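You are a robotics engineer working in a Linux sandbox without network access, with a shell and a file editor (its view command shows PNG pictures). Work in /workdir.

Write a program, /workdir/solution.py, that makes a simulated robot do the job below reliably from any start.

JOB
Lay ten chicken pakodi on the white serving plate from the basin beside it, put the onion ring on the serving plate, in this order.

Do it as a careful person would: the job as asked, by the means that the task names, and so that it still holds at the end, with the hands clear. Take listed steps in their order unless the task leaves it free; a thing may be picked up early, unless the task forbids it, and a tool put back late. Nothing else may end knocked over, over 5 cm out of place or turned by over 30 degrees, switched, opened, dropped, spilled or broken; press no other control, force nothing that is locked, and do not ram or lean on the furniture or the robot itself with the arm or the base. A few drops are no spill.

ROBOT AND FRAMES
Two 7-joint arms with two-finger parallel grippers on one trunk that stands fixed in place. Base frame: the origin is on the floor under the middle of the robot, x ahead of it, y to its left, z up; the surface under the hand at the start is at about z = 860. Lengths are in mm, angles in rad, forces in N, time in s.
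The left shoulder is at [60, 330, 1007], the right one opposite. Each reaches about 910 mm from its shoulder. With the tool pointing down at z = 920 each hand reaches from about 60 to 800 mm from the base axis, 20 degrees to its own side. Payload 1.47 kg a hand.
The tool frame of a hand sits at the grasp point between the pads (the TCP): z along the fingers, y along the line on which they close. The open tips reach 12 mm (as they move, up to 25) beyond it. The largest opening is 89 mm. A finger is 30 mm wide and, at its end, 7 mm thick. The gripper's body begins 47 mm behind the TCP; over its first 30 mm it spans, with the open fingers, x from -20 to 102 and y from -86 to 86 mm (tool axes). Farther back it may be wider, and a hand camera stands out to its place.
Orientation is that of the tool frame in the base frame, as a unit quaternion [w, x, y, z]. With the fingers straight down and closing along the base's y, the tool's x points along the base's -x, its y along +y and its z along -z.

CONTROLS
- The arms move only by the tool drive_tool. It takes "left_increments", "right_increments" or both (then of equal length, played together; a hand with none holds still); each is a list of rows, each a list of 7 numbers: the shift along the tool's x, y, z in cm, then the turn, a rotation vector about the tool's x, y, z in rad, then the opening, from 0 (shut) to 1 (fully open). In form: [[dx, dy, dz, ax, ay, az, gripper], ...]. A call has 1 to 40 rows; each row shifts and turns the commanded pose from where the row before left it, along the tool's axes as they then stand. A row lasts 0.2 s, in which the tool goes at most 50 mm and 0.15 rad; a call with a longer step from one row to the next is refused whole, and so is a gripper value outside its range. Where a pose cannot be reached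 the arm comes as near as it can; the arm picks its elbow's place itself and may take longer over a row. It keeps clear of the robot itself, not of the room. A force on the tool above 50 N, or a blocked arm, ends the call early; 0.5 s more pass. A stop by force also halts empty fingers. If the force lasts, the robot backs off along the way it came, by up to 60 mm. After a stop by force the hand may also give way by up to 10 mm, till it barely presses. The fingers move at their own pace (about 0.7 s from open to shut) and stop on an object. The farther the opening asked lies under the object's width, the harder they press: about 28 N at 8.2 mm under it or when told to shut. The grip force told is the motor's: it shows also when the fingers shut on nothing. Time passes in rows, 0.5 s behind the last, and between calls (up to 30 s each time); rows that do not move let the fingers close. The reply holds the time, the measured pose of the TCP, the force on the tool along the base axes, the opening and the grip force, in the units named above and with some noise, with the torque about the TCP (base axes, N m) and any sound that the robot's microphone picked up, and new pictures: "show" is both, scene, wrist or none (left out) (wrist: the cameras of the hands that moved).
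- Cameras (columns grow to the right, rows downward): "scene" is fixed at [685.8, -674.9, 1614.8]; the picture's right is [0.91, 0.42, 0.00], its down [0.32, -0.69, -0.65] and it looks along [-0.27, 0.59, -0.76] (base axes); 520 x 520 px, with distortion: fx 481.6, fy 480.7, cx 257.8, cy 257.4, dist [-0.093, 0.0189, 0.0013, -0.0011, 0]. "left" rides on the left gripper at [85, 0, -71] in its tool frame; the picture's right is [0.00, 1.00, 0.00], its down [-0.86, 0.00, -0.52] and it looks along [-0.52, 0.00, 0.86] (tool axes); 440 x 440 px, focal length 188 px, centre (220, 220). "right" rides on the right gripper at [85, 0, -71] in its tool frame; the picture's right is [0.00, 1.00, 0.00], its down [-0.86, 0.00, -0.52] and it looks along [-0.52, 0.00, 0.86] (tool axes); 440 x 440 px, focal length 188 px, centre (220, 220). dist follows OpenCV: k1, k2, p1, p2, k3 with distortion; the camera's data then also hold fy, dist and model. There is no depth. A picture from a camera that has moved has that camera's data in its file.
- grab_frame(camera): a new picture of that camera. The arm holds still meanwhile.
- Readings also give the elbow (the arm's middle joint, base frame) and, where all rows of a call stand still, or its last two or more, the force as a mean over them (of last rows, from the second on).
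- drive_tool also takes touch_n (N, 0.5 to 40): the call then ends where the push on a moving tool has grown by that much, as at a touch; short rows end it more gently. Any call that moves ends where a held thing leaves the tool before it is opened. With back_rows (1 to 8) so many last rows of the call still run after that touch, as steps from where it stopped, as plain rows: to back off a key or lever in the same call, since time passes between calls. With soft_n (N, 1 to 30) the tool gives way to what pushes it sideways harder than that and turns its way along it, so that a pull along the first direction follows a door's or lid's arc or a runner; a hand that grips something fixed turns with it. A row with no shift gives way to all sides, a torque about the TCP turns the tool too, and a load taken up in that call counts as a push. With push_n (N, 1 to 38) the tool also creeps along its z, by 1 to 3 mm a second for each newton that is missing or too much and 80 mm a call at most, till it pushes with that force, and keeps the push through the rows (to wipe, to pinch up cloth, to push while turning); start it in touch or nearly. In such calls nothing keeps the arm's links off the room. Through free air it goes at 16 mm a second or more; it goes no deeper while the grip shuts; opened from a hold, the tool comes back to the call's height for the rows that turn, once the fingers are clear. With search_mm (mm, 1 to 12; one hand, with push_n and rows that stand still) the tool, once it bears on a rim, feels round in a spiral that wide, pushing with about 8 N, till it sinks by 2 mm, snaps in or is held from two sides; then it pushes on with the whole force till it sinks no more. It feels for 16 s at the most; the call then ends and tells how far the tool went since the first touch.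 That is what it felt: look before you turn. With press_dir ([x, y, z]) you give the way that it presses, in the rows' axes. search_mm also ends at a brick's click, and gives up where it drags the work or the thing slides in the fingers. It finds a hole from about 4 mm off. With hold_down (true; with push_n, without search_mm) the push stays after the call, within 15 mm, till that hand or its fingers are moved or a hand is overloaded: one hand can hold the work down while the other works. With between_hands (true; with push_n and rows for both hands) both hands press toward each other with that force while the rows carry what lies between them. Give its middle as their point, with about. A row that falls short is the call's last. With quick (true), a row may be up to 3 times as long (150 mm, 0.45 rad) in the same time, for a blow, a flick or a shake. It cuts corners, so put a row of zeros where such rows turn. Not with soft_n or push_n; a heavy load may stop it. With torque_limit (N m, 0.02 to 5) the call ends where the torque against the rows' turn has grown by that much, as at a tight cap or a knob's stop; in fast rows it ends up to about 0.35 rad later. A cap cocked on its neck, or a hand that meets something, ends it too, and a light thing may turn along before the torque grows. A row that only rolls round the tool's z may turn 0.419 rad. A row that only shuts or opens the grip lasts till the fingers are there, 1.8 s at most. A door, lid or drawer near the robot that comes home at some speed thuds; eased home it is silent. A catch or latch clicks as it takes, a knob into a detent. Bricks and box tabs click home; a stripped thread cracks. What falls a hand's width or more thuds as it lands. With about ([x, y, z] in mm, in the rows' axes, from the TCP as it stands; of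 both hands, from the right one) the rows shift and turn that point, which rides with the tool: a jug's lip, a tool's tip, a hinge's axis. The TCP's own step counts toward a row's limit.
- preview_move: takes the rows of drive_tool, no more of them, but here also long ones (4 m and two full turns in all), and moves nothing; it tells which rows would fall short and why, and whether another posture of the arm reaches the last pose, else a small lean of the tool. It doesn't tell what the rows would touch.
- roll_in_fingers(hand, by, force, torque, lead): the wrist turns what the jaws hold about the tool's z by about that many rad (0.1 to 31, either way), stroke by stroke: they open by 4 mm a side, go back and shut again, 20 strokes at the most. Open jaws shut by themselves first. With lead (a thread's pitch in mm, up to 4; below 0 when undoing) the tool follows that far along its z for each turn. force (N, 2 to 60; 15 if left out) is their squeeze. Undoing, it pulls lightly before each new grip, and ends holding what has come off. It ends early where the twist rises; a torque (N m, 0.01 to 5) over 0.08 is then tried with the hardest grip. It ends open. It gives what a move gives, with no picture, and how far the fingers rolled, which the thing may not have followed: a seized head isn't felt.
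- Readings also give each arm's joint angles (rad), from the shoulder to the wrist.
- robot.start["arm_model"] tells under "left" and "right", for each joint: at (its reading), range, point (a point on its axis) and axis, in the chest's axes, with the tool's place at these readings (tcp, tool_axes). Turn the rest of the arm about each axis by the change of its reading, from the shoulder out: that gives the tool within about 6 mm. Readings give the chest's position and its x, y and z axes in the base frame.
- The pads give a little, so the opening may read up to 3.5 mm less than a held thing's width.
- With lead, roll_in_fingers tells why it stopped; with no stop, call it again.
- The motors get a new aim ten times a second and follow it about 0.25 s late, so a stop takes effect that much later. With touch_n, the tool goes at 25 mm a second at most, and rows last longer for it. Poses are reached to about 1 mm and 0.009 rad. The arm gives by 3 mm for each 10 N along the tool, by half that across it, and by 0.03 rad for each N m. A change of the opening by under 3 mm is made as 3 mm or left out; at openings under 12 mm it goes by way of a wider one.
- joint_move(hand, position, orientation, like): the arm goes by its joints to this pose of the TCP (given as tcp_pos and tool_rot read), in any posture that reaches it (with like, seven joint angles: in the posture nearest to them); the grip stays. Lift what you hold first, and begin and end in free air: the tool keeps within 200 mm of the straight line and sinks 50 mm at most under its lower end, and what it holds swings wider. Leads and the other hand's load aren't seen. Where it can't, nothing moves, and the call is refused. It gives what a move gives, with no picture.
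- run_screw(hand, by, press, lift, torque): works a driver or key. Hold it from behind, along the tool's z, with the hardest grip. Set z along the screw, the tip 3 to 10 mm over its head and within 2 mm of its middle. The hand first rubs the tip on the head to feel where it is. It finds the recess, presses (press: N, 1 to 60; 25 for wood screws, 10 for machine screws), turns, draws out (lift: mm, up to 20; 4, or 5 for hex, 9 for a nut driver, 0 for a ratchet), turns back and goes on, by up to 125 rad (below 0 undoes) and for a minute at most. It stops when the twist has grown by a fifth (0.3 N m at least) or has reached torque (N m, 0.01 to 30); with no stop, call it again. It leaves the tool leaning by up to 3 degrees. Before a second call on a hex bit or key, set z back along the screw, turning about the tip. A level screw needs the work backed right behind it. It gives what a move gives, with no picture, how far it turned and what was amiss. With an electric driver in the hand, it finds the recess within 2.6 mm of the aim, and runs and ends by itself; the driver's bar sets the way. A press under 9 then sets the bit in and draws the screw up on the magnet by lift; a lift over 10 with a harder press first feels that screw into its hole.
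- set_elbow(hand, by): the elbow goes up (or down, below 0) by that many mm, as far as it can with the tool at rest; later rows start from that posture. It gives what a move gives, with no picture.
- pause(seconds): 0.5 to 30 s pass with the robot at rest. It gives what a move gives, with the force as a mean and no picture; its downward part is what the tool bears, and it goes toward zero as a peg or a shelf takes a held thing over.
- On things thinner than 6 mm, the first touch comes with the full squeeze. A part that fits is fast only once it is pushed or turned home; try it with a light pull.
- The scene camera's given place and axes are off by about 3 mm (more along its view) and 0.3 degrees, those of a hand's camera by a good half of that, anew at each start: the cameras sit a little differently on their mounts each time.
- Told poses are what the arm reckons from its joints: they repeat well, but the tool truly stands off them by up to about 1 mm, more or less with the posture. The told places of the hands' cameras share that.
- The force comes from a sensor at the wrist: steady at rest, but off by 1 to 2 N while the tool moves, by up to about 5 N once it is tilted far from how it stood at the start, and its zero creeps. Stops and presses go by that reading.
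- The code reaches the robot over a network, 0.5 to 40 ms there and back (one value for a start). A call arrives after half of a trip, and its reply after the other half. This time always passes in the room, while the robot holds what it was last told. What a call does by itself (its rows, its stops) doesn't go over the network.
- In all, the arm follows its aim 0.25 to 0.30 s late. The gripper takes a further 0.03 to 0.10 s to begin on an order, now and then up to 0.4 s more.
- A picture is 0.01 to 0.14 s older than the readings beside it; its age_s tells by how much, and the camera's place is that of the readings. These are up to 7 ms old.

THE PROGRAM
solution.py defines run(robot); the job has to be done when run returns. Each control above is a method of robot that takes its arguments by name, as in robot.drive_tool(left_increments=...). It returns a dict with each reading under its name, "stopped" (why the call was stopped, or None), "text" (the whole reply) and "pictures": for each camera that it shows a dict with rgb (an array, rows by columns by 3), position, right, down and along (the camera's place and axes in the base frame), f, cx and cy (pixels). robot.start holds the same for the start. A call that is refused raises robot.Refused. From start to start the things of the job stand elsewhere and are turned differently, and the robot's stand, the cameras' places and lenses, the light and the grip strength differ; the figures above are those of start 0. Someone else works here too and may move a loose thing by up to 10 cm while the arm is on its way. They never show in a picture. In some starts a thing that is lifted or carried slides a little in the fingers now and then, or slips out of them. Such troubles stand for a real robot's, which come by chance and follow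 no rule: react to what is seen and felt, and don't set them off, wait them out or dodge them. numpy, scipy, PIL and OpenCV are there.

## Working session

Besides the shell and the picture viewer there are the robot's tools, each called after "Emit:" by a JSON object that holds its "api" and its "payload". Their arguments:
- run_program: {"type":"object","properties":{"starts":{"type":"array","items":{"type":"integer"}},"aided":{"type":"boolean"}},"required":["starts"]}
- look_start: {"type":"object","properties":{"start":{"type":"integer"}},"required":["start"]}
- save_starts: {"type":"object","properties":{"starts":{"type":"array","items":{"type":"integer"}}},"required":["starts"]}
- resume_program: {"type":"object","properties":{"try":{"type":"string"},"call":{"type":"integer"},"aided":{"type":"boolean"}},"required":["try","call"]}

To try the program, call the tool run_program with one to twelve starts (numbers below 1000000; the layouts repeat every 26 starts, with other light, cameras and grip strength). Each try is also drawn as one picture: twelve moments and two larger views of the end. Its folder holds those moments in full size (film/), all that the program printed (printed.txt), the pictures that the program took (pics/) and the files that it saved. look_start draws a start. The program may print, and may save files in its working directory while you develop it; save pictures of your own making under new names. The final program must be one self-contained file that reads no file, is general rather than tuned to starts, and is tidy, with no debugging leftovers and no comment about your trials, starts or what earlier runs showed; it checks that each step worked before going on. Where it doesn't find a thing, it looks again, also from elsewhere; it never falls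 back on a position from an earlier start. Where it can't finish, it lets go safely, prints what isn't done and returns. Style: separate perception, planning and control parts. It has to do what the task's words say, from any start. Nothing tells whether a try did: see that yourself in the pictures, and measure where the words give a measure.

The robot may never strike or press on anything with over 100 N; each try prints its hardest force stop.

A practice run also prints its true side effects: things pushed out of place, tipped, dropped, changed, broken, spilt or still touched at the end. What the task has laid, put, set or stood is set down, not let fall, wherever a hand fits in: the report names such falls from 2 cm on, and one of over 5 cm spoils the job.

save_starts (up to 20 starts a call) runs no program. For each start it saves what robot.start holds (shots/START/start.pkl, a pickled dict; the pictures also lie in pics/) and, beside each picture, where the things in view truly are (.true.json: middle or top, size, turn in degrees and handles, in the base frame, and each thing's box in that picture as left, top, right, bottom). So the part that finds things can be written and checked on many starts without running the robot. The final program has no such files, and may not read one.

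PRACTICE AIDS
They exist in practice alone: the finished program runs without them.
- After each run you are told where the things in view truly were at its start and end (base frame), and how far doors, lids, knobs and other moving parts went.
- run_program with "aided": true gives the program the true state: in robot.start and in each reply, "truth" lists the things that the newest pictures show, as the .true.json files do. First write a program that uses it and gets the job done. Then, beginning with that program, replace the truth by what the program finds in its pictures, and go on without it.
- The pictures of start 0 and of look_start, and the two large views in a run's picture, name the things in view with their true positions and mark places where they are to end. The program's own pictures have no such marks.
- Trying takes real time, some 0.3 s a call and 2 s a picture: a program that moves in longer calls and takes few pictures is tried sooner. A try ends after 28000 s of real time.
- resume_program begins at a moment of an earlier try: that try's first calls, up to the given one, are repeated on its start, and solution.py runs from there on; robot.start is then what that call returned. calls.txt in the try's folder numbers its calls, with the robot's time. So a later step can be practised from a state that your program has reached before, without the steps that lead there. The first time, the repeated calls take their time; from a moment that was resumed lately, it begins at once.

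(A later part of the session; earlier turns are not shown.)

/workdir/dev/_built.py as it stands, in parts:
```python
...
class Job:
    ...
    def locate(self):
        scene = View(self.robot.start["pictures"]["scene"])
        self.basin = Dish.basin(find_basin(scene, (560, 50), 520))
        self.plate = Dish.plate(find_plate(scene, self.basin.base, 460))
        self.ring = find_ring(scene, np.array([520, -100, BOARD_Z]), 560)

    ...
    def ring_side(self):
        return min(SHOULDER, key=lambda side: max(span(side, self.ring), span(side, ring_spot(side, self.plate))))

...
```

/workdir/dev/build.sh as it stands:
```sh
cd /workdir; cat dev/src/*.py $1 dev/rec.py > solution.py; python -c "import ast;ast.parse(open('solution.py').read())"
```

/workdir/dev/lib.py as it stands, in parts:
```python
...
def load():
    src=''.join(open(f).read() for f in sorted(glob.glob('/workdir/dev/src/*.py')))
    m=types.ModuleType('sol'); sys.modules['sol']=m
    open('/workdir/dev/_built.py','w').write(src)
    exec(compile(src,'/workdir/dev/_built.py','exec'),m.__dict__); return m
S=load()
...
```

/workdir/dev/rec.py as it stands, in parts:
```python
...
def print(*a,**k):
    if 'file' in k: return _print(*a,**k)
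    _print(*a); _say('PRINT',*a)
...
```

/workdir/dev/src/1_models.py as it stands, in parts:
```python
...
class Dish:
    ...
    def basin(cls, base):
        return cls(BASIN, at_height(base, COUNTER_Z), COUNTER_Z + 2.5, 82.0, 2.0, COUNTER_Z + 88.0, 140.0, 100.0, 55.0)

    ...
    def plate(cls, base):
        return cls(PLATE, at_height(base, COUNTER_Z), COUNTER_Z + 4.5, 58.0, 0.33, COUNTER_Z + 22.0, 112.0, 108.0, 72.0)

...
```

```bash
cd /workdir && cat dev/src/2b_pile.py dev/src/3a_reach.py dev/src/3b_grasp.py
```

```text
def blur(image, sigma):
    return cv2.GaussianBlur(np.asarray(image, np.float32), (0, 0), sigma)


def masked_blur(image, mask, sigma):
    return blur(image * mask, sigma) / np.maximum(blur(mask, sigma), 1e-3)


def crust_features(view, centre):
    """Per pixel: redness above that of the dish round `centre`, and fine texture."""
    soft = blur(view.rgb, 0.7)
    redness = np.log((soft[..., 0] + 6) / (soft[..., 1:].mean(-1) + 6))
    values, seen = view.sample(redness, circle_points(centre + 10 * UP, np.arange(10, 100, 4), 60))
    light = np.log(view.rgb[..., 0] + 12)
    return np.dstack([redness - (np.percentile(values[seen], 15) if seen.any() else 0.0),
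                      blur(light, 0.6) - blur(light, 2.5), light]).astype(np.float32)


def crust_mask(features, allowed):
    """Where there is pakodi. The threshold rises where smooth steel mirrors something red."""
    redness, texture = features[..., 0], features[..., 1]
    smooth = (blur(texture ** 2, 1.5) < 0.028 ** 2) & (redness < 0.48)
    background = blur(redness * smooth, 5.0) / (blur(smooth, 5.0) + 0.005)
    mask = (redness > np.maximum(0.26, background + 0.14)) & allowed
    holes, _ = ndimage.label(~mask)
    mask |= np.bincount(holes.ravel())[holes] < 80
    return ndimage.binary_opening(mask, iterations=2)


def sweep_heights(views, features, rays, mask, levels):
    """For each ray of the first view: the level at which the other views agree with it best."""
    def points_at(z):
        return views[0].position + rays * (z - views[0].position[2])

    def texture(values):
        return values[..., 1] / np.sqrt(blur(values[..., 1] ** 2, 2.0) + 0.03 ** 2)

    pattern = texture(views[0].sample(features[0], points_at(levels[0]))[0])
    scores = []
    for z in levels:
        matches, off_crust = [], 0.0
        for view, feature in zip(views[1:], features[1:]):
            values, seen = view.sample(feature, points_at(z))
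            matches.append(masked_blur(pattern * texture(values) * seen, mask, 2.2))
            off_crust = off_crust + seen * np.clip((0.3 - values[..., 0]) / 0.2, 0.0, 1.0)
        scores.append(np.mean(matches, 0) - 0.5 * masked_blur(off_crust, mask, 1.0))
    scores = ndimage.gaussian_filter1d(np.array(scores), 0.8, axis=0, mode="nearest")
    heights, trust = levels[scores.argmax(0)], np.clip(scores.max(0), 0.02, 1.0) ** 2 * mask
    for _ in range(3):
        trend = masked_blur(heights, trust, 3.0)
        heights = np.where(abs(heights - trend) > 5.0, trend, heights)
    return masked_blur(heights, trust + 0.01 * mask, 1.0), scores.max(0)


def split_hills(relief, mask, prominence):
    """Label the hills of `relief`; one that stands out by less than `prominence` joins its neighbour."""
    width, values = relief.shape[1], relief.ravel().tolist()
    parent = {}

    def root(cell):
        while parent[cell] != cell:
            parent[cell] = parent[parent[cell]]
            cell = parent[cell]
        return cell

    cells = np.flatnonzero(mask)
    for cell in cells[np.argsort(-relief.ravel()[cells])].tolist():
        higher = [other for other in (cell - 1, cell + 1, cell - width, cell + width) if other in parent]
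        parent[cell] = root(max(higher, key=values.__getitem__)) if higher else cell
        for other in higher:
            low, high = sorted((root(cell), root(other)), key=values.__getitem__)
            if values[low] - values[cell] < prominence:
                parent[low] = high
    labels = np.zeros(relief.size, int)
    labels[cells] = np.unique([root(cell) for cell in cells.tolist()], return_inverse=True)[1] + 1
    return labels.reshape(relief.shape)


def find_pieces(views, dish):
    """The pakodi in a dish, as the first view shows them; the other views give their heights."""
    main = views[0]
    features = [crust_features(view, dish.base) for view in views]
    grid = level_grid(dish.base, dish.pile_radius + 18, dish.floor + 20, 1.0)
    rays = (grid - main.position) / (grid[..., 2:] - main.position[2])
    values, seen = main.sample(features[0], grid)
    mask = crust_mask(values, seen & dish.shows_inside(main.position, grid))
    if not mask.any():
        return []
    heights, _ = sweep_heights(views, features, rays, mask, dish.floor + np.arange(2.0, 66.0, 1.5))
    points = main.position + rays * (heights - main.position[2])[..., None]
    relief = 0.8 * (heights - dish.floor) + ndimage.distance_transform_edt(mask) + 18 * values[..., 2]
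    labels = split_hills(masked_blur(relief, mask, 2.5), mask, 5.0)
    surfaces = [points[labels == label] for label in range(1, labels.max() + 1)]
    return [Piece.from_surface(surface, dish.floor) for surface in surfaces if len(surface) > SMALLEST_PIECE]


def still_there(view, piece, dish):
    """Whether the view shows crust where the piece was found."""
    redness, seen = view.sample(crust_features(view, dish.base)[..., 0], piece.surface[None])
    return seen.mean() > 0.4 and np.mean(redness[seen] > 0.26) > 0.88


# ----------------------------------------------------------------------------
# Planning
# ----------------------------------------------------------------------------

def heading(side, position):
    return heading_of(position[..., :2] - SHOULDER[side][:2])


def span(side, position):
    return np.linalg.norm(position[:2] - SHOULDER[side][:2])


def reach_left(side, position, axes):
    """How much farther the wrist could stretch; below zero the pose is out of reach."""
    fingers = axes[..., 2]
    arm = position - WRIST_BEHIND * fingers - SHOULDER[side]
    along = (arm * fingers).sum(-1)
    across = np.linalg.norm(arm - along[..., None] * fingers, axis=-1)
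    return WRIST_REACH - np.hypot(along, across - WRIST_ASIDE)


def in_reach(side, pose):
    return reach_left(side, pose.position, pose.axes) >= 0


def leaned_into_reach(side, pose):
    """The pose with its fingers leaned away from the shoulder as far as the reach demands."""
    away = direction(heading(side, pose.position))
    for _ in range(40):
        if in_reach(side, pose):
            break
        pose = replace(pose, lean=pose.lean + 0.03 * away)
    return pose


def viewing_pose(side, camera, twist=0.0):
    """A pose that puts the hand's camera at `camera`, with what lies below it in clear sight."""
    yaw = heading(side, camera) + twist
    lean = 0.2 * direction(yaw)
    pose = Pose(camera - tool_axes(yaw, lean) @ CAMERA_IN_TOOL, yaw, lean)
    return leaned_into_reach(side, pose)


LEANS = ((0.0, 1), (0.13, 6), (0.26, 12), (0.4, 12), (0.53, 12), (0.66, 12))


class Surroundings:
    """What the hand has to keep clear of near `centre`: the counter, the dishes and loose things."""

    HALF, CELL = 135.0, np.array([1.25, 1.25, 2.0], np.float32)

    def __init__(self, dishes, centre, covers):
        self.dishes = dishes
        self.corner = at_height(centre[:2] - self.HALF, COUNTER_Z).astype(np.float32)
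        self.shape = np.ceil(np.array([2 * self.HALF, 2 * self.HALF, 84.0]) / self.CELL).astype(np.int32)
        tops = np.full(self.shape[:2], -1)
        for cover in covers:
            x, y, z = self.cells(cover)
            np.maximum.at(tops, (x, y), z)
        solid = np.arange(self.shape[2]) <= tops[..., None]
        self.gaps = np.full(self.shape, 99.0, np.float32)
        if solid.any():
            outside, inside = (ndimage.distance_transform_edt(part, self.CELL) for part in (~solid, solid))
            self.gaps[:] = np.where(solid, 1.0 - inside, outside)

    def cells(self, points):
        cells = ((points - self.corner) / self.CELL + 0.5).astype(np.int32)
        return tuple(np.clip(cells[..., i], 0, self.shape[i] - 1) for i in range(3))

    def from_things(self, points):
        """The distance from the loose things; below zero, how deep inside one."""
        return self.gaps[self.cells(points)]

    def from_dishes(self, points):
        return np.minimum.reduce([points[..., 2] - COUNTER_Z] + [dish.clearance(points) for dish in self.dishes])

    def hand_is_clear(self, pose, opening):
        """Whether the hand behind its fingertips has room at the pose and on its way out."""
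        probes = hand_probes(hand_parts(opening) + [CAMERA_HOUSING], 4)
        points = np.vstack([pose.backed(back).to_base(probes) for back in np.linspace(0, APPROACH, 7)])
        return self.from_dishes(points).min() > 5.0 and self.from_things(points).min() > 3.0


def hand_probes(parts, count):
    """Points along the edges of the hand's parts, behind the fingers' thin ends."""
    shares = np.linspace(0, 1, count)[:, None, None, None]
    points = np.vstack([(part[:, None] * shares + part * (1 - shares)).reshape(-1, 3) for part in parts])
    return np.unique(points[points[:, 2] < -15.0].round(), axis=0)


def finger_probes(jaw):
    """Points on the thin end of the finger on side `jaw` (1 or -1), from the middle of its pad's tip."""
    return (1, jaw, 1) * np.vstack([
        box(np.linspace(-PAD_HALF_WIDTH, PAD_HALF_WIDTH, 6), (0, PAD_THICKNESS), (0,)),
        box((-PAD_HALF_WIDTH, PAD_HALF_WIDTH), (0, PAD_THICKNESS), (-15,)),
        box((-RIB_HALF_WIDTH, RIB_HALF_WIDTH), (RIB_THICKNESS,), (-RIB_START, -22)),
        box((0,), (0,), (-15,))])


def rotated(axes, points):
    """Rows of points [n, point] given along axes [n], as offsets in the base frame."""
    return (points @ np.swapaxes(axes, -1, -2)).astype(np.float32)


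def usable_yaws(side, position, yaw, period):
    """The yaws, `period` apart from the given one, that the wrist allows; the easiest first."""
    facing = heading(side, position)
    twists = (yaw - facing) % period + period * np.arange(-2, 1)
    return [facing + twist for twist in sorted(twists, key=abs) if abs(twist) <= MAX_TWIST]


def can_approach(side, position, axes):
    return np.minimum(reach_left(side, position, axes), reach_left(side, position - APPROACH * axes[..., 2], axes)) > 0


@dataclass(frozen=True)
class Grasp:
    piece: Piece
    pose: Pose
    opening: float
    width: float
    score: float

    @property
    def load(self):
        """The piece's body in the tool frame, once the jaws have centred it."""
        body = self.pose.to_tool(self.piece.centre + self.piece.body)
        return body - (0, (body[:, 1].max() + body[:, 1].min()) / 2, 0)


def attitudes(side, centre, room, yaws, spare=0.0):
    """The yaws, leans and tool axes with which the hand's body could get down to `centre`,
    and `spare` mm farther out as well."""
    away = heading(side, centre)
    leans = [size * direction(away + i * 2 * np.pi / count) for size, count in LEANS for i in range(count)]
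    yaws, leans = (np.array(column) for column in zip(*product(yaws, leans)))
    axes = tool_axes(yaws, leans)
    positions = centre - 17.0 * axes[..., 2]
    body = positions[:, None] + rotated(axes, hand_probes(hand_parts(45.0), 1))
    keep = can_approach(side, positions + at_height(spare * direction(away), 0), axes) & (room.from_dishes(body).min(1) > 0)
    return yaws[keep], leans[keep], axes[keep]


def jaw_contacts(body, axes):
    """For each attitude: where the two jaws would meet the body, as [attitude, jaw, xyz] along the tool."""
    local = body @ axes
    contacts = []
    for jaw in (1, -1):
        outmost = (jaw * local[..., 1]).max(1)
        weights = np.exp((jaw * local[..., 1] - outmost[:, None]) / 2.0)
        contact = (weights[..., None] * local).sum(1) / weights.sum(1)[:, None]
        contact[:, 1] = jaw * outmost
        contacts.append(contact)
    return np.stack(contacts, 1)


def fit_finger(room, centre, axes, touching, jaw):
    """For pad tips that would just touch the piece: the best gap to leave, and its worth."""
    gaps = np.array([0.5, 2.5, 4.0, 6.0, 9.0])
    at_piece = centre.astype(np.float32) + rotated(axes, touching[:, None] + finger_probes(jaw))
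    worths = []
    for gap in gaps:
        points = at_piece + (jaw * gap * axes[:, None, :, 1]).astype(np.float32)
        things, dishes = room.from_things(points).min(1), room.from_dishes(points).min(1)
        worth = 0.5 * np.minimum(things, 5.0) + 0.9 * np.minimum(things, 2.0) + 0.4 * np.minimum(dishes, 4.0)
        worths.append(np.where((things > -2.5) & (dishes > 1.5), worth - 0.08 * gap, -np.inf))
    return gaps[np.argmax(worths, 0)], np.max(worths, 0)


def piece_grasps(side, piece, room, spare):
    """The best grasps whose fingers fit round the piece. The rest of the hand is only roughly checked."""
    yaws, leans, axes = attitudes(side, piece.centre, room, np.arange(24) * np.pi / 24, spare)
    contacts = jaw_contacts(piece.body, axes)
    widths = contacts[:, 0, 1] - contacts[:, 1, 1]
    skews = abs(contacts[:, 0, 0] - contacts[:, 1, 0]) / widths
    pitches, rolls = abs(axes[:, 2, 0]), abs(axes[:, 2, 1])
    costs = 7 * skews + 3 * pitches + 6 * rolls + 0.08 * widths + len(piece.surface) / 700
    options = np.array(list(product(np.flatnonzero((widths < 62) & (skews < 0.5) & (rolls < 0.36)),
                                    (-13, -9, -4.5, 0, 4.5, 9, 13), (2.0, 4.5, 7.0, 10.0)))).reshape(-1, 3)
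    index, slides, depths = options[:, 0].astype(int), options[:, 1], options[:, 2]
    off_pad = abs(contacts[index, :, 0] - slides[:, None]).max(1)
    scores = (0.5 * np.minimum(depths, 9.0) + 0.4 * np.minimum(depths, 5.0) - costs[index]
              - 0.016 * slides ** 2 - 0.1 * off_pad - 0.4 * np.maximum(off_pad - 13.0, 0.0))
    pads = contacts[index, :, 1]
    for i, jaw in enumerate((1, -1)):
        alive = np.isfinite(scores) & (off_pad < 20.0)
        touching = np.column_stack([slides, pads[:, i], depths])[alive]
        gaps, worths = fit_finger(room, piece.centre, axes[index[alive]], touching, jaw)
        pads[alive, i] += jaw * gaps
        scores[alive] += worths
        scores[~alive] = -np.inf
    for i in np.argsort(-scores)[:min(40, np.isfinite(scores).sum())]:
        attitude = index[i]
        position = piece.centre + axes[attitude] @ (slides[i], pads[i].mean(), depths[i] - tip_length(widths[attitude]))
        for yaw in usable_yaws(side, position, yaws[attitude], np.pi):
            yield Grasp(piece, Pose(position, yaw, leans[attitude]), pads[i, 0] - pads[i, 1], widths[attitude], scores[i])


def neighbour_cost(grasp, pieces):
    """A cost for other pieces that the closing jaws would sweep or pinch."""
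    cost = 0.0
    for piece in pieces:
        if piece is not grasp.piece and np.linalg.norm(piece.centre - grasp.piece.centre) < 75.0:
            x, y, z = grasp.pose.to_tool(piece.surface).T
            y = y[(abs(x) < PAD_HALF_WIDTH) & (abs(y) < grasp.opening / 2) & (z < tip_length(grasp.width))]
            if len(y):
                cost += 0.04 * np.sum(abs(y) > grasp.width / 2 - 2.0) + 0.5 * max(np.ptp(y) + 8.0 - grasp.width, 0.0)
    return cost


def tries_at(piece, failed, kind):
    return [old for old in failed if isinstance(old, kind) and np.linalg.norm(old.piece.centre - piece.centre) < 10.0]


def plan_grasp(side, pieces, room, failed, spare=0.0):
    """The best grasp among the pieces; those like the `failed` ones come last."""
    def rated(grasp):
        handicap = sum(2.0 + 4.0 * (abs(np.sin(old.pose.yaw - grasp.pose.yaw)) < 0.3)
                       for old in tries_at(grasp.piece, failed, Grasp))
        return replace(grasp, score=grasp.score - handicap - neighbour_cost(grasp, pieces))

    grasps = [rated(grasp) for piece in pieces for grasp in piece_grasps(side, piece, room, spare)]
    for grasp in sorted(grasps, key=lambda grasp: -grasp.score):
        if can_approach(side, grasp.pose.position, grasp.pose.axes) and room.hand_is_clear(grasp.pose, grasp.opening):
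            return grasp
    return None
```

```bash
cd /workdir && cat dev/src/3c_place.py dev/src/3d_rake.py dev/src/4_control.py dev/src/4b_skills.py
```

```text
def outmost_points(body):
    """The body's outmost points in directions spread all round."""
    spread = [(*np.cos(rise) * direction(angle), np.sin(rise))
              for rise, count in ((-1.57, 1), (-1.2, 6), (-0.7, 10), (0.0, 24), (0.6, 6))
              for angle in np.arange(count) * 2 * np.pi / count]
    return body[np.unique((body @ np.array(spread).T).argmax(0))]


def plan_placement(side, grasp, opening, dish, room, spot_cost, tilt_cost):
    """The pose at which the held thing, or else a finger, first touches a free part of the dish."""
    middle = (grasp.load.max(0) + grasp.load.min(0)) / 2
    load = outmost_points((grasp.load - middle) @ grasp.pose.axes.T) @ grasp.pose.axes
    fingers = np.vstack([finger_probes(jaw) + (0, jaw * opening / 2, tip_length(grasp.width)) for jaw in (1, -1)])
    probes = np.vstack([load, fingers - middle])
    spots = level_grid(dish.base, dish.pile_radius, dish.floor + 8.0, 5.0).reshape(-1, 3)
    spots = spots[(dish.distance(spots) < dish.lay_radius) & (room.from_things(spots) > 10.0)]
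    facing = heading(side, dish.base)
    options = np.array(list(product(range(len(spots)), facing + np.linspace(-2.0, 2.0, 21)))).reshape(-1, 2)
    spots, yaws = spots[options[:, 0].astype(int)], options[:, 1]
    outward = (spots - dish.base)[:, :2] / np.maximum(dish.distance(spots), 1.0)[:, None]
    on_slope = np.clip((dish.distance(spots) - dish.floor_radius) / 28.0 + 0.5, 0.0, 1.0)
    ideal = (turn_about_up(yaws - grasp.pose.yaw)[:, :2, :2] @ grasp.pose.lean
             + (min(dish.slope, 0.33) * on_slope)[:, None] * outward)
    found = []
    for share, stretch in ((1.0, 0.0), (0.5, 0.0), (0.7, 0.2), (0.0, 0.15)):
        leans = share * ideal + stretch * direction(facing)
        axes = tool_axes(yaws, leans)
        points = spots[:, None] + rotated(axes, probes)
        needed = dish.height(points) - points[..., 2]
        rise = needed.max(1)
        points[..., 2] += rise[:, None]
        positions = spots + np.outer(rise, UP) - axes @ middle
        gaps = room.from_things(points).min(1)
        fall = rise - needed[:, :len(load)].max(1)
        overhang = dish.distance(points[:, :len(load)]).max(1) - dish.pile_radius
        costs = (spot_cost(spots) + tilt_cost * np.linalg.norm(leans - ideal, axis=1) + 0.4 * fall
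                 - 0.8 * np.minimum(gaps, 5.0) - 2.0 * np.minimum(gaps, 2.5) + 0.25 * np.maximum(overhang + 20.0, 0.0)
                 + 0.25 * abs(yaws - facing) + 8.0 * np.maximum(np.linalg.norm(leans, axis=1) - 0.45, 0.0))
        fits = ((gaps > 0.5) & (fall < 10.0) & (overhang < -4.0)
                & can_approach(side, positions + 20 * UP, axes) & (reach_left(side, positions, axes) > 0))
        found += [(costs[i], Pose(positions[i], yaws[i], leans[i]))
                  for i in np.flatnonzero(fits)[np.argsort(costs[fits])][:300]]
    for _, pose in sorted(found, key=itemgetter(0)):
        if room.hand_is_clear(pose, opening):
            return pose
    return None


def ring_spot(side, plate):
    """The place on the plate that is kept free for the ring: towards the arm that brings it."""
    return at_height(plate.base[:2] - 42.0 * direction(heading(side, plate.base)), plate.floor)


def pakodi_spot_cost(kept_free):
    """Fill the plate from the side opposite the place that is kept free."""
    def cost(spots):
        distance = np.linalg.norm(spots[:, :2] - kept_free[:2], axis=1)
        return -0.06 * distance + 0.4 * np.maximum(58.0 - distance, 0.0)
    return cost


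@dataclass(frozen=True)
class Rake:
    """One finger is set behind a piece and draws it along `path` into the open."""
    piece: Piece
    pose: Pose
    opening: float
    path: tuple
    score: float


def freeing_shifts(piece, pieces, dish):
    """Level shifts that give the piece more room or take it off the wall: (room round it then, shift)."""
    others = [other.cover[::3, :2] for other in pieces if other is not piece]
    tree = cKDTree(np.vstack(others + [np.full((1, 2), 1e4)]))
    spokes = direction(np.arange(20) * np.pi / 10)
    outline = piece.centre + piece.body[(piece.body[:, :2] @ spokes.T).argmax(0)]

    def gaps(shift):
        points = outline + shift
        return np.minimum(tree.query(points[:, :2])[0], dish.floor_radius + 2.0 - dish.distance(points))

    def room(shift):
        return np.minimum(gaps(shift), 18.0).mean() - 0.5 * np.sum(gaps(shift / 2) < 1.5)

    found = []
    for angle in np.arange(24) * np.pi / 12:
        shifts = [at_height(length * direction(angle), 0.0) for length in (20.0, 30.0, 42.0, 55.0)]
        found.append(max(((room(shift) - 0.03 * np.linalg.norm(shift), shift) for shift in shifts), key=itemgetter(0)))
    least, offset = max(room(np.zeros(3)) + 2.0, 9.0), dish.distance(piece.centre)
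    inward = [at_height(35.0 * direction(heading_of(dish.base - piece.centre) + turn), 0.0) for turn in (-0.3, 0.0, 0.3)]
    return [entry for entry in found if entry[0] > least] + [(6.0, shift) for shift in inward if offset > 45.0]


def piece_rakes(side, piece, room, shift):
    """Ways to hook the piece from behind, the deepest first. The hook is the finger on the tool's +y side."""
    forward = shift / np.linalg.norm(shift)
    top = piece.centre[2] + piece.body[:, 2].max()
    back, front = (-piece.body @ forward).max(), (piece.body @ forward).max()
    yaws, leans, axes = attitudes(side, piece.centre + 8.0 * UP, room, [heading_of(forward) - np.pi / 2])
    options = np.array(list(product(range(len(axes)), (-7.0, 0.0, 7.0), back + np.arange(-12.0, 5.0, 2.0),
                                    np.arange(4.0, 19.0, 2.0), (-1.0, 6.0, 18.0)))).reshape(-1, 5)
    index, slides, behind, hooked, ahead = options[:, 0].astype(int), *options[:, 1:].T
    openings = np.where(ahead < 0, 0.0, np.minimum(behind + front + ahead, FULL_OPENING))
    faces = at_height(piece.centre, top) - np.outer(behind, forward) - np.outer(hooked, UP) + slides[:, None] * axes[index, :, 0]
    tips = faces + np.where(ahead < 0, PAD_THICKNESS, -openings / 2)[:, None] * axes[index, :, 1]
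    probes = np.concatenate([finger_probes(jaw) + np.outer(openings / 2, (0, jaw, 0))[:, None] for jaw in (1, -1)], 1)
    points = tips[:, None] + rotated(axes[index], probes)
    things, dishes = room.from_things(points).min(1), room.from_dishes(points).min(1)
    positions = tips - tip_length(openings)[:, None] * axes[index, :, 2]
    scores = (0.6 * np.minimum(hooked, 14.0) + 0.8 * np.minimum(things, 3.0) + 0.4 * np.minimum(dishes, 3.0)
              - 0.15 * abs(slides) - 2.0 * np.linalg.norm(leans, axis=1)[index] - 4.0 * abs(axes[index, 2, 0]))
    fits = (things > 0.5) & (dishes > 1.2) & (room.from_dishes(points + shift).min(1) > 2.0)
    for i in np.flatnonzero(fits)[np.argsort(-scores[fits])][:12]:
        sink = np.clip(room.from_dishes(points[i] + shift).min() - 4.0, 0.0, 0.3 * (np.linalg.norm(shift) - 6.0))
        for yaw in usable_yaws(side, positions[i], yaws[index[i]], np.pi):
            pose = Pose(positions[i], yaw, leans[index[i]])
            path = (pose.shifted(10.0 * forward), pose.shifted(shift + 4.0 * forward - sink * UP))
            yield Rake(piece, pose, openings[i], path, scores[i])


def plan_rake(side, pieces, dish, room, failed):
    """The most promising way to draw one piece clear of the wall and of its neighbours."""
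    def feasible(rake):
        return all(can_approach(side, pose.position, pose.axes) and room.hand_is_clear(pose, rake.opening)
                   for pose in (rake.pose, rake.path[-1]))

    aims = [(0.7 * gain - len(piece.surface) / 700 - 4.0 * len(tries_at(piece, failed, Rake)), piece, shift)
            for piece in pieces for gain, shift in freeing_shifts(piece, pieces, dish)]
    rakes = []
    for worth, piece, shift in sorted(aims, key=itemgetter(0), reverse=True):
        rake = next(filter(feasible, piece_rakes(side, piece, room, shift)), None)
        if rake is not None:
            rakes.append((worth + rake.score, rake))
        if len(rakes) == 16:
            break
    return max(rakes, key=itemgetter(0))[1] if rakes else None


# ----------------------------------------------------------------------------
# Control
# ----------------------------------------------------------------------------

class Trouble(Exception):
    """The job cannot go on."""


class Arm:
    """One arm. It keeps track of the commanded pose, from which all rows are counted."""

    ROW_SHIFT, ROW_TURN, MAX_ROWS = 42.0, 0.14, 40

    def __init__(self, robot, side):
        self.robot, self.side = robot, side
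        self.reading = robot.start
        self.opening = FULL_OPENING
        self.mount_error = np.zeros(3)
        self.load = None
        model = robot.start["arm_model"][side]
        twist = model["at"][6] * np.sign(model["axis"][6][2])
        self.pose = self.measured(heading(side, robot.start[side + "_tcp_pos"]) + twist)

    def measured(self, near_yaw):
        w, x, y, z = self.reading[self.side + "_tool_rot"]
        axes = Rotation.from_quat([x, y, z, w]).as_matrix()
        return Pose.from_axes(self.reading[self.side + "_tcp_pos"], axes, near_yaw)

    @property
    def width(self):
        return self.reading[self.side + "_width"]

    @property
    def grip_force(self):
        return self.reading[self.side + "_gripper_force"]

    def still_holds(self):
        if self.width < 10.0 or "left the tool" in (self.reading["stopped"] or ""):
            self.load = None
        return self.load is not None

    def steps(self, waypoints, row_shift):
        poses, start = [], self.pose
        for end in waypoints:
            turn = abs(end.yaw - start.yaw) + np.linalg.norm(end.lean - start.lean)
            count = int(np.ceil(max(np.linalg.norm(end.position - start.position) / row_shift,
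                                    turn / self.ROW_TURN, 1e-6)))
            poses += [start.towards(end, (i + 1) / count) for i in range(count)]
            start = end
        return poses

    def row(self, start, end):
        turn = Rotation.from_matrix(start.axes.T @ end.axes).as_rotvec()
        return [*(start.to_tool(end.position) / 10).tolist(), *turn.tolist(), self.opening / FULL_OPENING]

    def drive(self, poses, **options):
        """Play one call's rows; tell whether the hand arrived at the last pose."""
        rows = [self.row(start, end) for start, end in zip([self.pose] + poses, poses)]
        self.reading = self.robot.drive_tool(**{self.side + "_increments": rows}, **options)
        goal = poses[-1]
        nearest = min(poses, key=lambda pose: np.linalg.norm(pose.position - self.reading[self.side + "_tcp_pos"]))
        actual = self.measured(nearest.yaw)
        turn = Rotation.from_matrix(goal.axes.T @ actual.axes).magnitude()
        arrived = (not self.reading["stopped"] and turn < 0.05
                   and np.linalg.norm(actual.position - goal.position) < 5.0)
        self.pose = goal.towards(self.measured(goal.yaw), 0.35) if arrived else actual
        return arrived

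    def move(self, *waypoints, opening=None, row_shift=ROW_SHIFT, **options):
        """Go through the waypoints on straight lines; tell whether the hand arrived."""
        if opening is not None:
            self.opening = float(np.clip(opening, 0.0, FULL_OPENING))
        poses = self.steps(waypoints, row_shift)
        return all(self.drive(poses[i:i + self.MAX_ROWS], **options)
                   for i in range(0, len(poses), self.MAX_ROWS))

    def set_opening(self, opening):
        self.move(self.pose, opening=opening)

    def travel(self, goal, opening=None):
        """Go to `goal` over the top of the dishes."""
        above = [leaned_into_reach(self.side, replace(pose, position=at_height(pose.position, TRAVEL_Z)))
                 if pose.position[2] < TRAVEL_Z else pose for pose in (self.pose, goal)]
        return self.move(*above, goal, opening=opening)

    def raise_elbow(self):
        """The elbow sinks little by little over many moves; bring it back up."""
        lack = ELBOW_Z - self.reading[self.side + "_elbow"][2]
        if lack > 30.0:
            self.reading = self.robot.set_elbow(hand=self.side, by=float(lack))

    def look(self):
        picture = self.robot.grab_frame(camera=self.side)["pictures"][self.side]
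        parts = hand_parts(self.width) + ([] if self.load is None else [self.load])
        return View(picture, self.measured(self.pose.yaw), parts, self.mount_error)


def enter(arm, pose):
    """Slide the fingers in from the pose's approach, giving up at a touch; tell whether they are in."""
    if arm.move(pose.backed(32.0), touch_n=3.0):
        arm.move(pose, row_shift=2.5, touch_n=3.5)
    return pose.to_tool(arm.pose.position)[2] > -3.5


def withdraw(arm, pose):
    """Back out along the fingers to the approach of `pose`."""
    depth = pose.to_tool(arm.pose.position)[2]
    return arm.move(leaned_into_reach(arm.side, arm.pose.backed(max(APPROACH + depth, 0.0))), row_shift=14.0)


def take(arm, grasp):
    """Grip the piece and lift it; tell whether it is held. The hand is at the grasp's approach."""
    if enter(arm, grasp.pose):
        arm.set_opening(0.0)
        if 0.55 * grasp.width < arm.width < grasp.width + 7.0:
            arm.load = grasp.load
        else:
            arm.set_opening(grasp.opening)
    withdraw(arm, grasp.pose)
    return arm.still_holds()


def rake(arm, plan):
    """Draw a piece into the open. The hand is at the rake's approach."""
    if enter(arm, plan.pose):
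        arm.move(*plan.path, row_shift=3.0, touch_n=6.0)
        arm.move(arm.pose.towards(plan.pose, 0.1))
    withdraw(arm, arm.pose if plan.pose.to_tool(arm.pose.position)[2] > -3.5 else plan.pose)


def set_down(arm, pose):
    """Lower the load till it touches, let go and back out; tell whether it was held up to the touch."""
    if arm.move(pose.shifted(14.0 * UP), row_shift=4.0, touch_n=1.5):
        arm.move(pose.shifted(-14.0 * UP), row_shift=1.0, touch_n=1.5)
    held = arm.still_holds()
    if held:
        arm.set_opening(arm.width + RELEASE)
        arm.load = None
    withdraw(arm, arm.pose)
    return held
```

```bash
cd /workdir && cat dev/src/5_job.py dev/lib.py
```

```text
# ----------------------------------------------------------------------------
# The job
# ----------------------------------------------------------------------------

PARKING = {"left": np.array([290.0, 380.0, 1150.0]), "right": np.array([290.0, -380.0, 1150.0])}
VIEW_Z = COUNTER_Z + 206.0
GOOD_GRASP = 7.0


class Job:
    def __init__(self, robot):
        self.robot = robot
        self.arms = {side: Arm(robot, side) for side in SHOULDER}
        self.basin = self.plate = self.ring = None
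        self.on_plate = []
        self.failed = []

    def park(self, arm):
        arm.travel(Pose(PARKING[arm.side], 0.0, np.zeros(2)))

    def look_from(self, arm, camera, twist=0.0):
        pose, opening = viewing_pose(arm.side, camera, twist), FULL_OPENING if arm.load is None else None
        if arm.pose.position[2] < TRAVEL_Z - 35.0:
            arm.travel(pose, opening=opening)
        else:
            arm.move(pose, opening=opening)
        return arm.look()

    def views_of(self, arm, centre, count):
        away = heading(arm.side, centre)
        for angle, offset in ((0.0, 0.0), (2.1, 40.0), (-2.1, 40.0), (0.0, 40.0))[:count]:
            yield self.look_from(arm, at_height(centre[:2] + offset * direction(away + angle), VIEW_Z))

    def locate(self):
        scene = View(self.robot.start["pictures"]["scene"])
        self.basin = Dish.basin(find_basin(scene, (560, 50), 520))
        self.plate = Dish.plate(find_plate(scene, self.basin.base, 460))
        self.ring = find_ring(scene, np.array([520, -100, BOARD_Z]), 560)

    def calibrate(self, arm):
        sights = []
        for twist in (-1.4, 1.4, 0.0):
            view = self.look_from(arm, at_height(self.basin.base, VIEW_Z + 40.0), twist)
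            base = find_basin(view, self.basin.base, 130, (-4.0, 0.0, 4.0))
            self.basin = Dish.basin(base)
            sights.append((view, base))
        arm.mount_error = mount_error_from(sights)

    def survey(self, arm, dish, count):
        for _ in range(4):
            views = []
            for view in self.views_of(arm, dish.base, count):
                base = (find_basin if dish.outline is BASIN else find_plate)(view, dish.base, 20 if views else 130)
                if base is None:
                    base = dish.base
                    print("dish not seen")
                moved = np.linalg.norm(base - dish.base) > (4.0 if views else 25.0)
                dish = replace(dish, base=base)
                if moved:
                    print("dish moved", base)
                    break
                views.append(view)
            else:
                dish = replace(dish, base=fit_outline(views, dish.outline, dish.base)[0])
                return dish, find_pieces(views, dish)
        raise Trouble("a dish does not stand still")

    def room(self, centre, pieces):
        return Surroundings([self.basin, self.plate], centre, [piece.cover for piece in pieces])

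    def hover(self, arm, plan, dish):
        return arm.travel(plan.pose.backed(APPROACH), opening=plan.opening) and still_there(arm.look(), plan.piece, dish)

    def take_from_basin(self, arm):
        for attempt in range(12):
            self.basin, pieces = self.survey(arm, self.basin, 4)
            arm.raise_elbow()
            room = self.room(self.basin.base, pieces)
            grasp = plan_grasp(arm.side, pieces, room, self.failed)
            plan = grasp
            if grasp is None or grasp.score < GOOD_GRASP - max(attempt - 1, 0):
                plan = plan_rake(arm.side, pieces, self.basin, room, self.failed) or grasp
            if plan is None:
                break
            if self.hover(arm, plan, self.basin):
                if plan is not grasp:
                    rake(arm, plan)
                elif take(arm, grasp):
                    return grasp
            self.failed.append(plan)
        raise Trouble("no pakodi can be taken from the basin")

    def lay_on_plate(self, arm, grasp, spot_cost, tilt_cost):
        for _ in range(4):
            room = self.room(self.plate.base, self.on_plate)
            pose = plan_placement(arm.side, grasp, arm.width + RELEASE, self.plate, room, spot_cost(), tilt_cost)
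            if pose is None:
                raise Trouble("no room on the plate")
            arm.travel(pose.shifted(50.0 * UP))
            if not arm.still_holds():
                return False
            base = find_plate(arm.look(), self.plate.base, 20)
            if base is not None and np.linalg.norm(base - self.plate.base) < 5.0:
                return set_down(arm, pose)
            print("plate check failed", base)
            self.plate, self.on_plate = self.survey(arm, self.plate, 3)
        raise Trouble("the plate does not stand still")

    def ring_side(self):
        return min(SHOULDER, key=lambda side: max(span(side, self.ring), span(side, ring_spot(side, self.plate))))

    def serve_pakodi(self):
        arm = self.arms["left"]
        self.park(self.arms["right"])
        self.calibrate(arm)
        self.plate, self.on_plate = self.survey(arm, self.plate, 3)
        for _ in range(2 * PORTION):
            if len(self.on_plate) >= PORTION:
                return
            grasp = self.take_from_basin(arm)
            self.lay_on_plate(arm, grasp, lambda: pakodi_spot_cost(ring_spot(self.ring_side(), self.plate)), 8.0)
            self.plate, self.on_plate = self.survey(arm, self.plate, 3)

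    def serve_ring(self):
        arm = self.arms[self.ring_side()]
        if arm.side == "right":
            self.park(self.arms["left"])
            self.calibrate(arm)
        self.ring = find_ring(next(self.views_of(arm, self.ring, 1)), self.ring, 130)
        views = list(self.views_of(arm, self.ring, 3))
        self.ring, support = fit_outline(views, RING, self.ring, True)
        print("ring", self.ring, support)
        ring = Piece.ring(self.ring)
        room = Surroundings([self.basin, self.plate, Dish.level(self.ring)], self.ring, [ring.cover])
        spare = max(span(arm.side, ring_spot(arm.side, self.plate)) - span(arm.side, self.ring) - 15.0, 0.0)
        grasp = plan_grasp(arm.side, [ring], room, self.failed, spare)
        arm.travel(grasp.pose.backed(APPROACH), opening=grasp.opening)
        print("ring at hover", find_ring(arm.look(), self.ring, 20))
        if take(arm, grasp):
            self.lay_on_plate(arm, grasp, lambda: lambda spots: 0.05 * self.plate.distance(spots), 25.0)
        self.plate, self.on_plate = self.survey(arm, self.plate, 3)
        self.park(arm)


def run(robot):
    job = Job(robot)
    job.locate()
    job.serve_pakodi()
    job.serve_ring()
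import glob,sys,types
def load():
    src=''.join(open(f).read() for f in sorted(glob.glob('/workdir/dev/src/*.py')))
    m=types.ModuleType('sol'); sys.modules['sol']=m
    open('/workdir/dev/_built.py','w').write(src)
    exec(compile(src,'/workdir/dev/_built.py','exec'),m.__dict__); return m
S=load()

import pickle, numpy as np, cv2
from scipy.spatial.transform import Rotation
def log_views(run, side='left', mount=np.zeros(3)):
    log=pickle.load(open(f'/workdir/runs/{run}/log.pkl','rb')); out=[]; last=log[0][2]
    for i,(n,k,r) in enumerate(log):
        if side+'_tcp_pos' in r: last=r
        if n=='grab_frame' and k['camera']==side:
            w,x,y,z=last[side+'_tool_rot']; ax=Rotation.from_quat([x,y,z,w]).as_matrix()
            P=S.Pose.from_axes(last[side+'_tcp_pos'],ax,0)
            v=S.View(r['pictures'][side],P,S.hand_parts(last[side+'_width']),mount); v.truth=r.get('truth'); v.call=i; v.width=last[side+'_width']; out.append(v)
    return out,log
def truth_of(v,name): return [t for t in v.truth if t['name']==name]
def calibrated(run):
    V,log=log_views(run)
    b=S.find_basin(S.View(log[0][2]['pictures']['scene']),(560,50),520)
    sights=[(v,S.find_basin(v,b,60,(-4,0,4))) for v in V[:3]]
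    m=S.mount_error_from(sights)
    V,log=log_views(run,mount=m)
    b,s=S.fit_outline(V[:3],S.BASIN,S.find_basin(V[2],b,60))
    return V,log,b,m,s
```

```bash
cd /workdir && sed -i 's/    return heading_of(position\[..., :2\] - SHOULDER\[side\]\[:2\])/    return heading_of(np.asarray(position)[..., :2] - SHOULDER[side][:2])/' dev/src/3a_reach.py && sh dev/build.sh && python - <<'E'
import sys; sys.path.insert(0,'dev')
from lib import *
st=pickle.load(open('shots/19/start.pkl','rb'))
class R: start=st
j=S.Job(R()); j.locate()
for s,a in j.arms.items(): print(s,a.pose)
print(j.basin.base,j.plate.base,j.ring,j.ring_side())
E
```

```text
left Pose(position=array([ 364.3,  285.9, 1119.6]), yaw=np.float64(-3.141592653589793), lean=array([0., 0.]))
right Pose(position=array([ 385.1,  -70.9, 1156. ]), yaw=np.float64(3.1395926542564596), lean=array([0., 0.]))
[592.07477953 113.8919764  860.        ] [614.01395042 396.81101661 860.        ] [ 483.45989665 -226.36253413  880.        ] left
```

Emit:
{"api": "run_program", "payload": {"starts": [19], "aided": true}}

```text
start 19: the program crashed; ended at 641 s after 418 calls; force stops 0; side effects: pakodi is still touched; picture: runs/012_start19/film.png
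truly, at the start (base frame, mm): serving plate middle [619.0, 392.0, 871.0], turned -92.0 degrees; chicken pakodi middle [655.0, 73.0, 877.0], turned 45.0 degrees; chicken pakodi middle [595.0, 152.0, 875.0], turned -154.0 degrees; chicken pakodi middle [546.0, 78.0, 875.0], turned -47.0 degrees; chicken pakodi middle [627.0, 128.0, 876.0], turned 158.0 degrees; chicken pakodi middle [545.0, 144.0, 876.0], turned -115.0 degrees; chicken pakodi middle [600.0, 71.0, 873.0], turned -6.0 degrees; chicken pakodi middle [581.0, 178.0, 885.0], turned -154.0 degrees; chicken pakodi middle [558.0, 45.0, 879.0], turned 3.0 degrees; chicken pakodi middle [632.0, 94.0, 883.0], turned 58.0 degrees; chicken pakodi middle [573.0, 87.0, 875.0], turned 63.0 degrees; chicken pakodi middle [627.0, 39.0, 880.0], turned 23.0 degrees; chicken pakodi middle [648.0, 153.0, 883.0], turned 137.0 degrees; onion ring middle [487.0, -233.0, 887.0], turned -90.0 degrees; onion slice middle [540.0, -130.0, 882.0], turned -134.0 degrees; onion slice middle [563.0, -163.0, 882.0], turned -94.0 degrees
truly, at the end (base frame, mm): serving plate middle [619.0, 397.0, 871.0], turned -92.0 degrees; chicken pakodi middle [655.0, 79.0, 877.0], turned 48.0 degrees; chicken pakodi middle [596.0, 338.0, 879.0], turned 117.0 degrees; chicken pakodi middle [672.0, 373.0, 876.0], turned 12.0 degrees; chicken pakodi middle [616.0, 372.0, 881.0], turned -165.0 degrees; chicken pakodi middle [656.0, 452.0, 881.0], turned 158.0 degrees; chicken pakodi middle [658.0, 340.0, 878.0], turned 46.0 degrees; chicken pakodi middle [535.0, 356.0, 967.0], turned -144.0 degrees; chicken pakodi middle [599.0, 464.0, 882.0], turned 160.0 degrees; chicken pakodi middle [677.0, 417.0, 878.0], turned 171.0 degrees; chicken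 pakodi middle [620.0, 51.0, 877.0], turned 24.0 degrees; chicken pakodi middle [632.0, 418.0, 883.0], turned 102.0 degrees; onion ring middle [487.0, -233.0, 887.0], turned -90.0 degrees; pakodi basin middle [594.0, 119.0, 904.0], turned -87.0 degrees; skimmer middle [650.0, 615.0, 869.0], turned 35.0 degrees; left table drawer middle [429.0, 510.0, 743.0], slid to 0.0 (shut 0.0, open 330.0)
truly, parts that move: middle table drawer slides from 0 (shut) to 330 (open) mm: 0 at the start, 0 to 0 on the way, 0 at the end; left table drawer slides from 0 (shut) to 330 (open) mm: 0 at the start, 0 to 0 on the way, 0 at the end
plate check failed None
dish not seen
dish not seen
dish not seen
plate check failed None
dish not seen
dish not seen
dish not seen
plate check failed None
dish not seen
dish not seen
dish not seen
plate check failed None
dish not seen
dish not seen
dish not seen
plate check failed None
dish not seen
dish not seen
dish not seen
real time 1555
Traceback (most recent call last):
  File "solution.py", line 1216, in run
    try: _run(r)
         ~~~~^^^
  File "solution.py", line 1176, in run
    job.serve_pakodi()
    ~~~~~~~~~~~~~~~~^^
  File "solution.py", line 1149, in serve_pakodi
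    self.lay_on_plate(arm, grasp, lambda: pakodi_spot_cost(ring_spot(self.ring_side(), self.plate)), 8.0)
    ~~~~~~~~~~~~~~~~~^^^^^^^^^^^^^^^^^^^^^^^^^^^^^^^^^^^^^^^^^^^^^^^^^^^^^^^^^^^^^^^^^^^^^^^^^^^^^^^^^^^^
  File "solution.py", line 1135, in lay_on_plate
    raise Trouble("the plate does not stand still")
<run_path>.Trouble: the plate does not stand still
```

```bash
cd /workdir && cat runs/012_start19/trace.txt
```

```text
[14] PLATE [619. 393.] n=0 area 0
[22] basin [597.6 108.2] n=12 area 14204
[22]   grasp [573.  89. 874.] score 5.4 open 38 lean [ 0. -0.] w 34 at [-9.  2. -7.]
[22]   rake [573.  89. 874.] score 6.8 open 40 lean [ 0.24 -0.11] by [ 6. 23. -3.]
[26]     enter True 0.1
[37] basin [599.4 112.2] n=12 area 14443
[37]   grasp [582. 113. 873.] score 9.3 open 34 lean [ 0. -0.] w 26 at [ 0. -0. -7.]
[41]     enter True 0.1
[43]     take True w 22.3
[49]     set_down True dz -2.6
[55] PLATE [619.1 394.1] n=1 area 631
[63] basin [599.4 112.6] n=11 area 13890
[63]   grasp [546.  85. 872.] score 6.9 open 31 lean [-0.11 -0.07] w 24 at [-0.  2. -4.]
[63]   rake [546.  85. 872.] score 9.1 open 32 lean [-0.11 -0.07] by [29. 17.  0.]
[67]     enter True 0.3
[78] basin [599.5 112.6] n=11 area 13727
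[78]   grasp [573. 101. 873.] score 12.9 open 35 lean [ 0. -0.] w 23 at [ 0.  0. -7.]
[82]     enter True 0.2
[84]     take True w 22.9
[90]     set_down True dz -1.4
[96] PLATE [618.5 398.6] n=2 area 1229
[104] basin [599.6 112.7] n=10 area 13337
[104]   grasp [560.  52. 879.] score 6.6 open 49 lean [ 0. -0.] w 37 at [-13.   0. -10.]
[104]   rake [548. 145. 879.] score 9.0 open 41 lean [-0.02  0.13] by [ 23. -40. -11.]
[108]     enter True 0.2
[119] basin [599.3 112.4] n=10 area 13138
[119]   grasp [555. 136. 879.] score 8.3 open 48 lean [-0.12  0.05] w 42 at [ 0.  1. -7.]
[123]     enter True 0.2
[125]     take True w 38.3
[131]     set_down True dz 0.1
[137] PLATE [618.6 398.7] n=3 area 2975
[145] basin [599.6 112.7] n=9 area 11768
[145]   grasp [559.  53. 876.] score 5.0 open 48 lean [ 0. -0.] w 36 at [-13.   1.  -7.]
[145]   rake [613.  76. 873.] score 1.9 open 0 lean [ 0.38 -0.54] by [-23.   6.  -4.]
[149]     enter True -0.3
[160] basin [592.9 114.9] n=9 area 11664
[160]   grasp [589.  82. 874.] score 10.0 open 34 lean [ 0. -0.] w 28 at [ 4.  3. -7.]
[164]     enter True 0.2
[166]     take True w 27.5
[172]     set_down True dz 2.5
[178] PLATE [618.9 397.8] n=4 area 3838
[186] basin [593.8 115.2] n=8 area 10849
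[186]   grasp [637. 105. 881.] score 6.3 open 53 lean [ 0. -0.] w 45 at [-0.  1. -7.]
[186]   rake [637. 105. 881.] score 12.0 open 55 lean [ 0. -0.] by [-44. -12. -11.]
[190]     enter True 0.2
[201] basin [593.3 115.3] n=8 area 10541
[201]   grasp [605.  81. 879.] score 9.2 open 42 lean [ 0. -0.] w 35 at [  0.  -2. -10.]
[205]     enter False -4.7
[206]     take False w 41.5
[214] basin [593.3 115.3] n=8 area 10496
[214]   grasp [602. 132. 879.] score 7.3 open 56 lean [ 0. -0.] w 46 at [ -9.  -4. -10.]
[218]     enter True 0.1
[220]     take True w 45.2
[221]     !! stopped in row 16 (left hand): the held thing left the tool; the commanded  [619.3, 284.9, 1005.6]
[227] PLATE [618.9 398.3] n=5 area 5120
[235] basin [593.7 115.5] n=7 area 9225
[235]   grasp [605.  82. 878.] score 3.3 open 42 lean [ 0. -0.] w 34 at [  5.  -1. -10.]
[235]   rake [605.  82. 878.] score 10.4 open 60 lean [ 0. -0.] by [12. 21. -4.]
[239]     enter True 0.3
[250] basin [594.9 119.2] n=7 area 9220
[250]   grasp [609.  92. 880.] score 9.3 open 42 lean [ 0. -0.] w 36 at [  4.  -1. -10.]
[254]     enter True 0.1
[256]     take True w 34.5
[262]     set_down True dz -1.0
[268] PLATE [618.6 398.3] n=6 area 6321
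[276] basin [595.3 119.5] n=6 area 8217
[276]   grasp [553.  59. 876.] score 4.9 open 46 lean [ 0. -0.] w 38 at [-13.  -0.  -7.]
[276]   rake [587. 163. 875.] score 6.0 open 71 lean [-0.27  0.3 ] by [-24. -24.  -6.]
[280]     enter True 0.2
[291] basin [595.  119.6] n=6 area 8012
[291]   grasp [571. 143. 877.] score 10.6 open 52 lean [ 0. -0.] w 40 at [ -4.  -1. -10.]
[295]     enter True 0.3
[297]     take True w 39.1
[299] PRINT plate check failed None
[305] PLATE [618.8 398.5] n=6 area 6295
[311]     set_down True dz -1.9
[317] PLATE [619.  398.6] n=7 area 7635
[325] basin [595.  119.5] n=5 area 6844
[325]   grasp [642. 163. 880.] score 6.3 open 70 lean [ 0. -0.] w 60 at [  9.  -0. -10.]
[325]   rake [642. 163. 880.] score 7.5 open 49 lean [0.19 0.18] by [-17. -17.  -4.]
[329]     enter True 0.2
[340] basin [594.8 119.4] n=5 area 6753
[340]   grasp [625. 147. 881.] score 10.8 open 54 lean [ 0. -0.] w 42 at [ -5.   0. -10.]
[344]     enter True 0.2
[346]     take True w 40.0
[352]     set_down True dz -2.6
[354] PRINT dish not seen
[356] PRINT dish not seen
[358] PRINT dish not seen
[358] PLATE [619.  398.3] n=8 area 9382
[366] basin [594.7 119.2] n=4 area 4949
[366]   grasp [554.  60. 877.] score 4.5 open 45 lean [ 0. -0.] w 37 at [-13.  -0. -10.]
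[366]   rake [548. 167. 880.] score 5.5 open 59 lean [-0.27  0.3 ] by [ 24. -24.  -1.]
[370]     enter True 0.0
[381] basin [595.1 119.5] n=4 area 4840
[381]   grasp [565. 150. 879.] score 10.7 open 53 lean [ 0. -0.] w 43 at [  0.   0. -10.]
[385]     enter True 0.1
[387]     take True w 41.5
[389] PRINT plate check failed None
[391] PRINT dish not seen
[393] PRINT dish not seen
[395] PRINT dish not seen
[395] PLATE [618.9 398.6] n=8 area 9329
[397] PRINT plate check failed None
[399] PRINT dish not seen
[401] PRINT dish not seen
[403] PRINT dish not seen
[403] PLATE [619.2 398.3] n=8 area 9381
[405] PRINT plate check failed None
[407] PRINT dish not seen
[409] PRINT dish not seen
[411] PRINT dish not seen
[411] PLATE [619.2 398.4] n=8 area 9401
[413] PRINT plate check failed None
[415] PRINT dish not seen
[417] PRINT dish not seen
[419] PRINT dish not seen
[419] PLATE [619.2 398.5] n=8 area 9409
```

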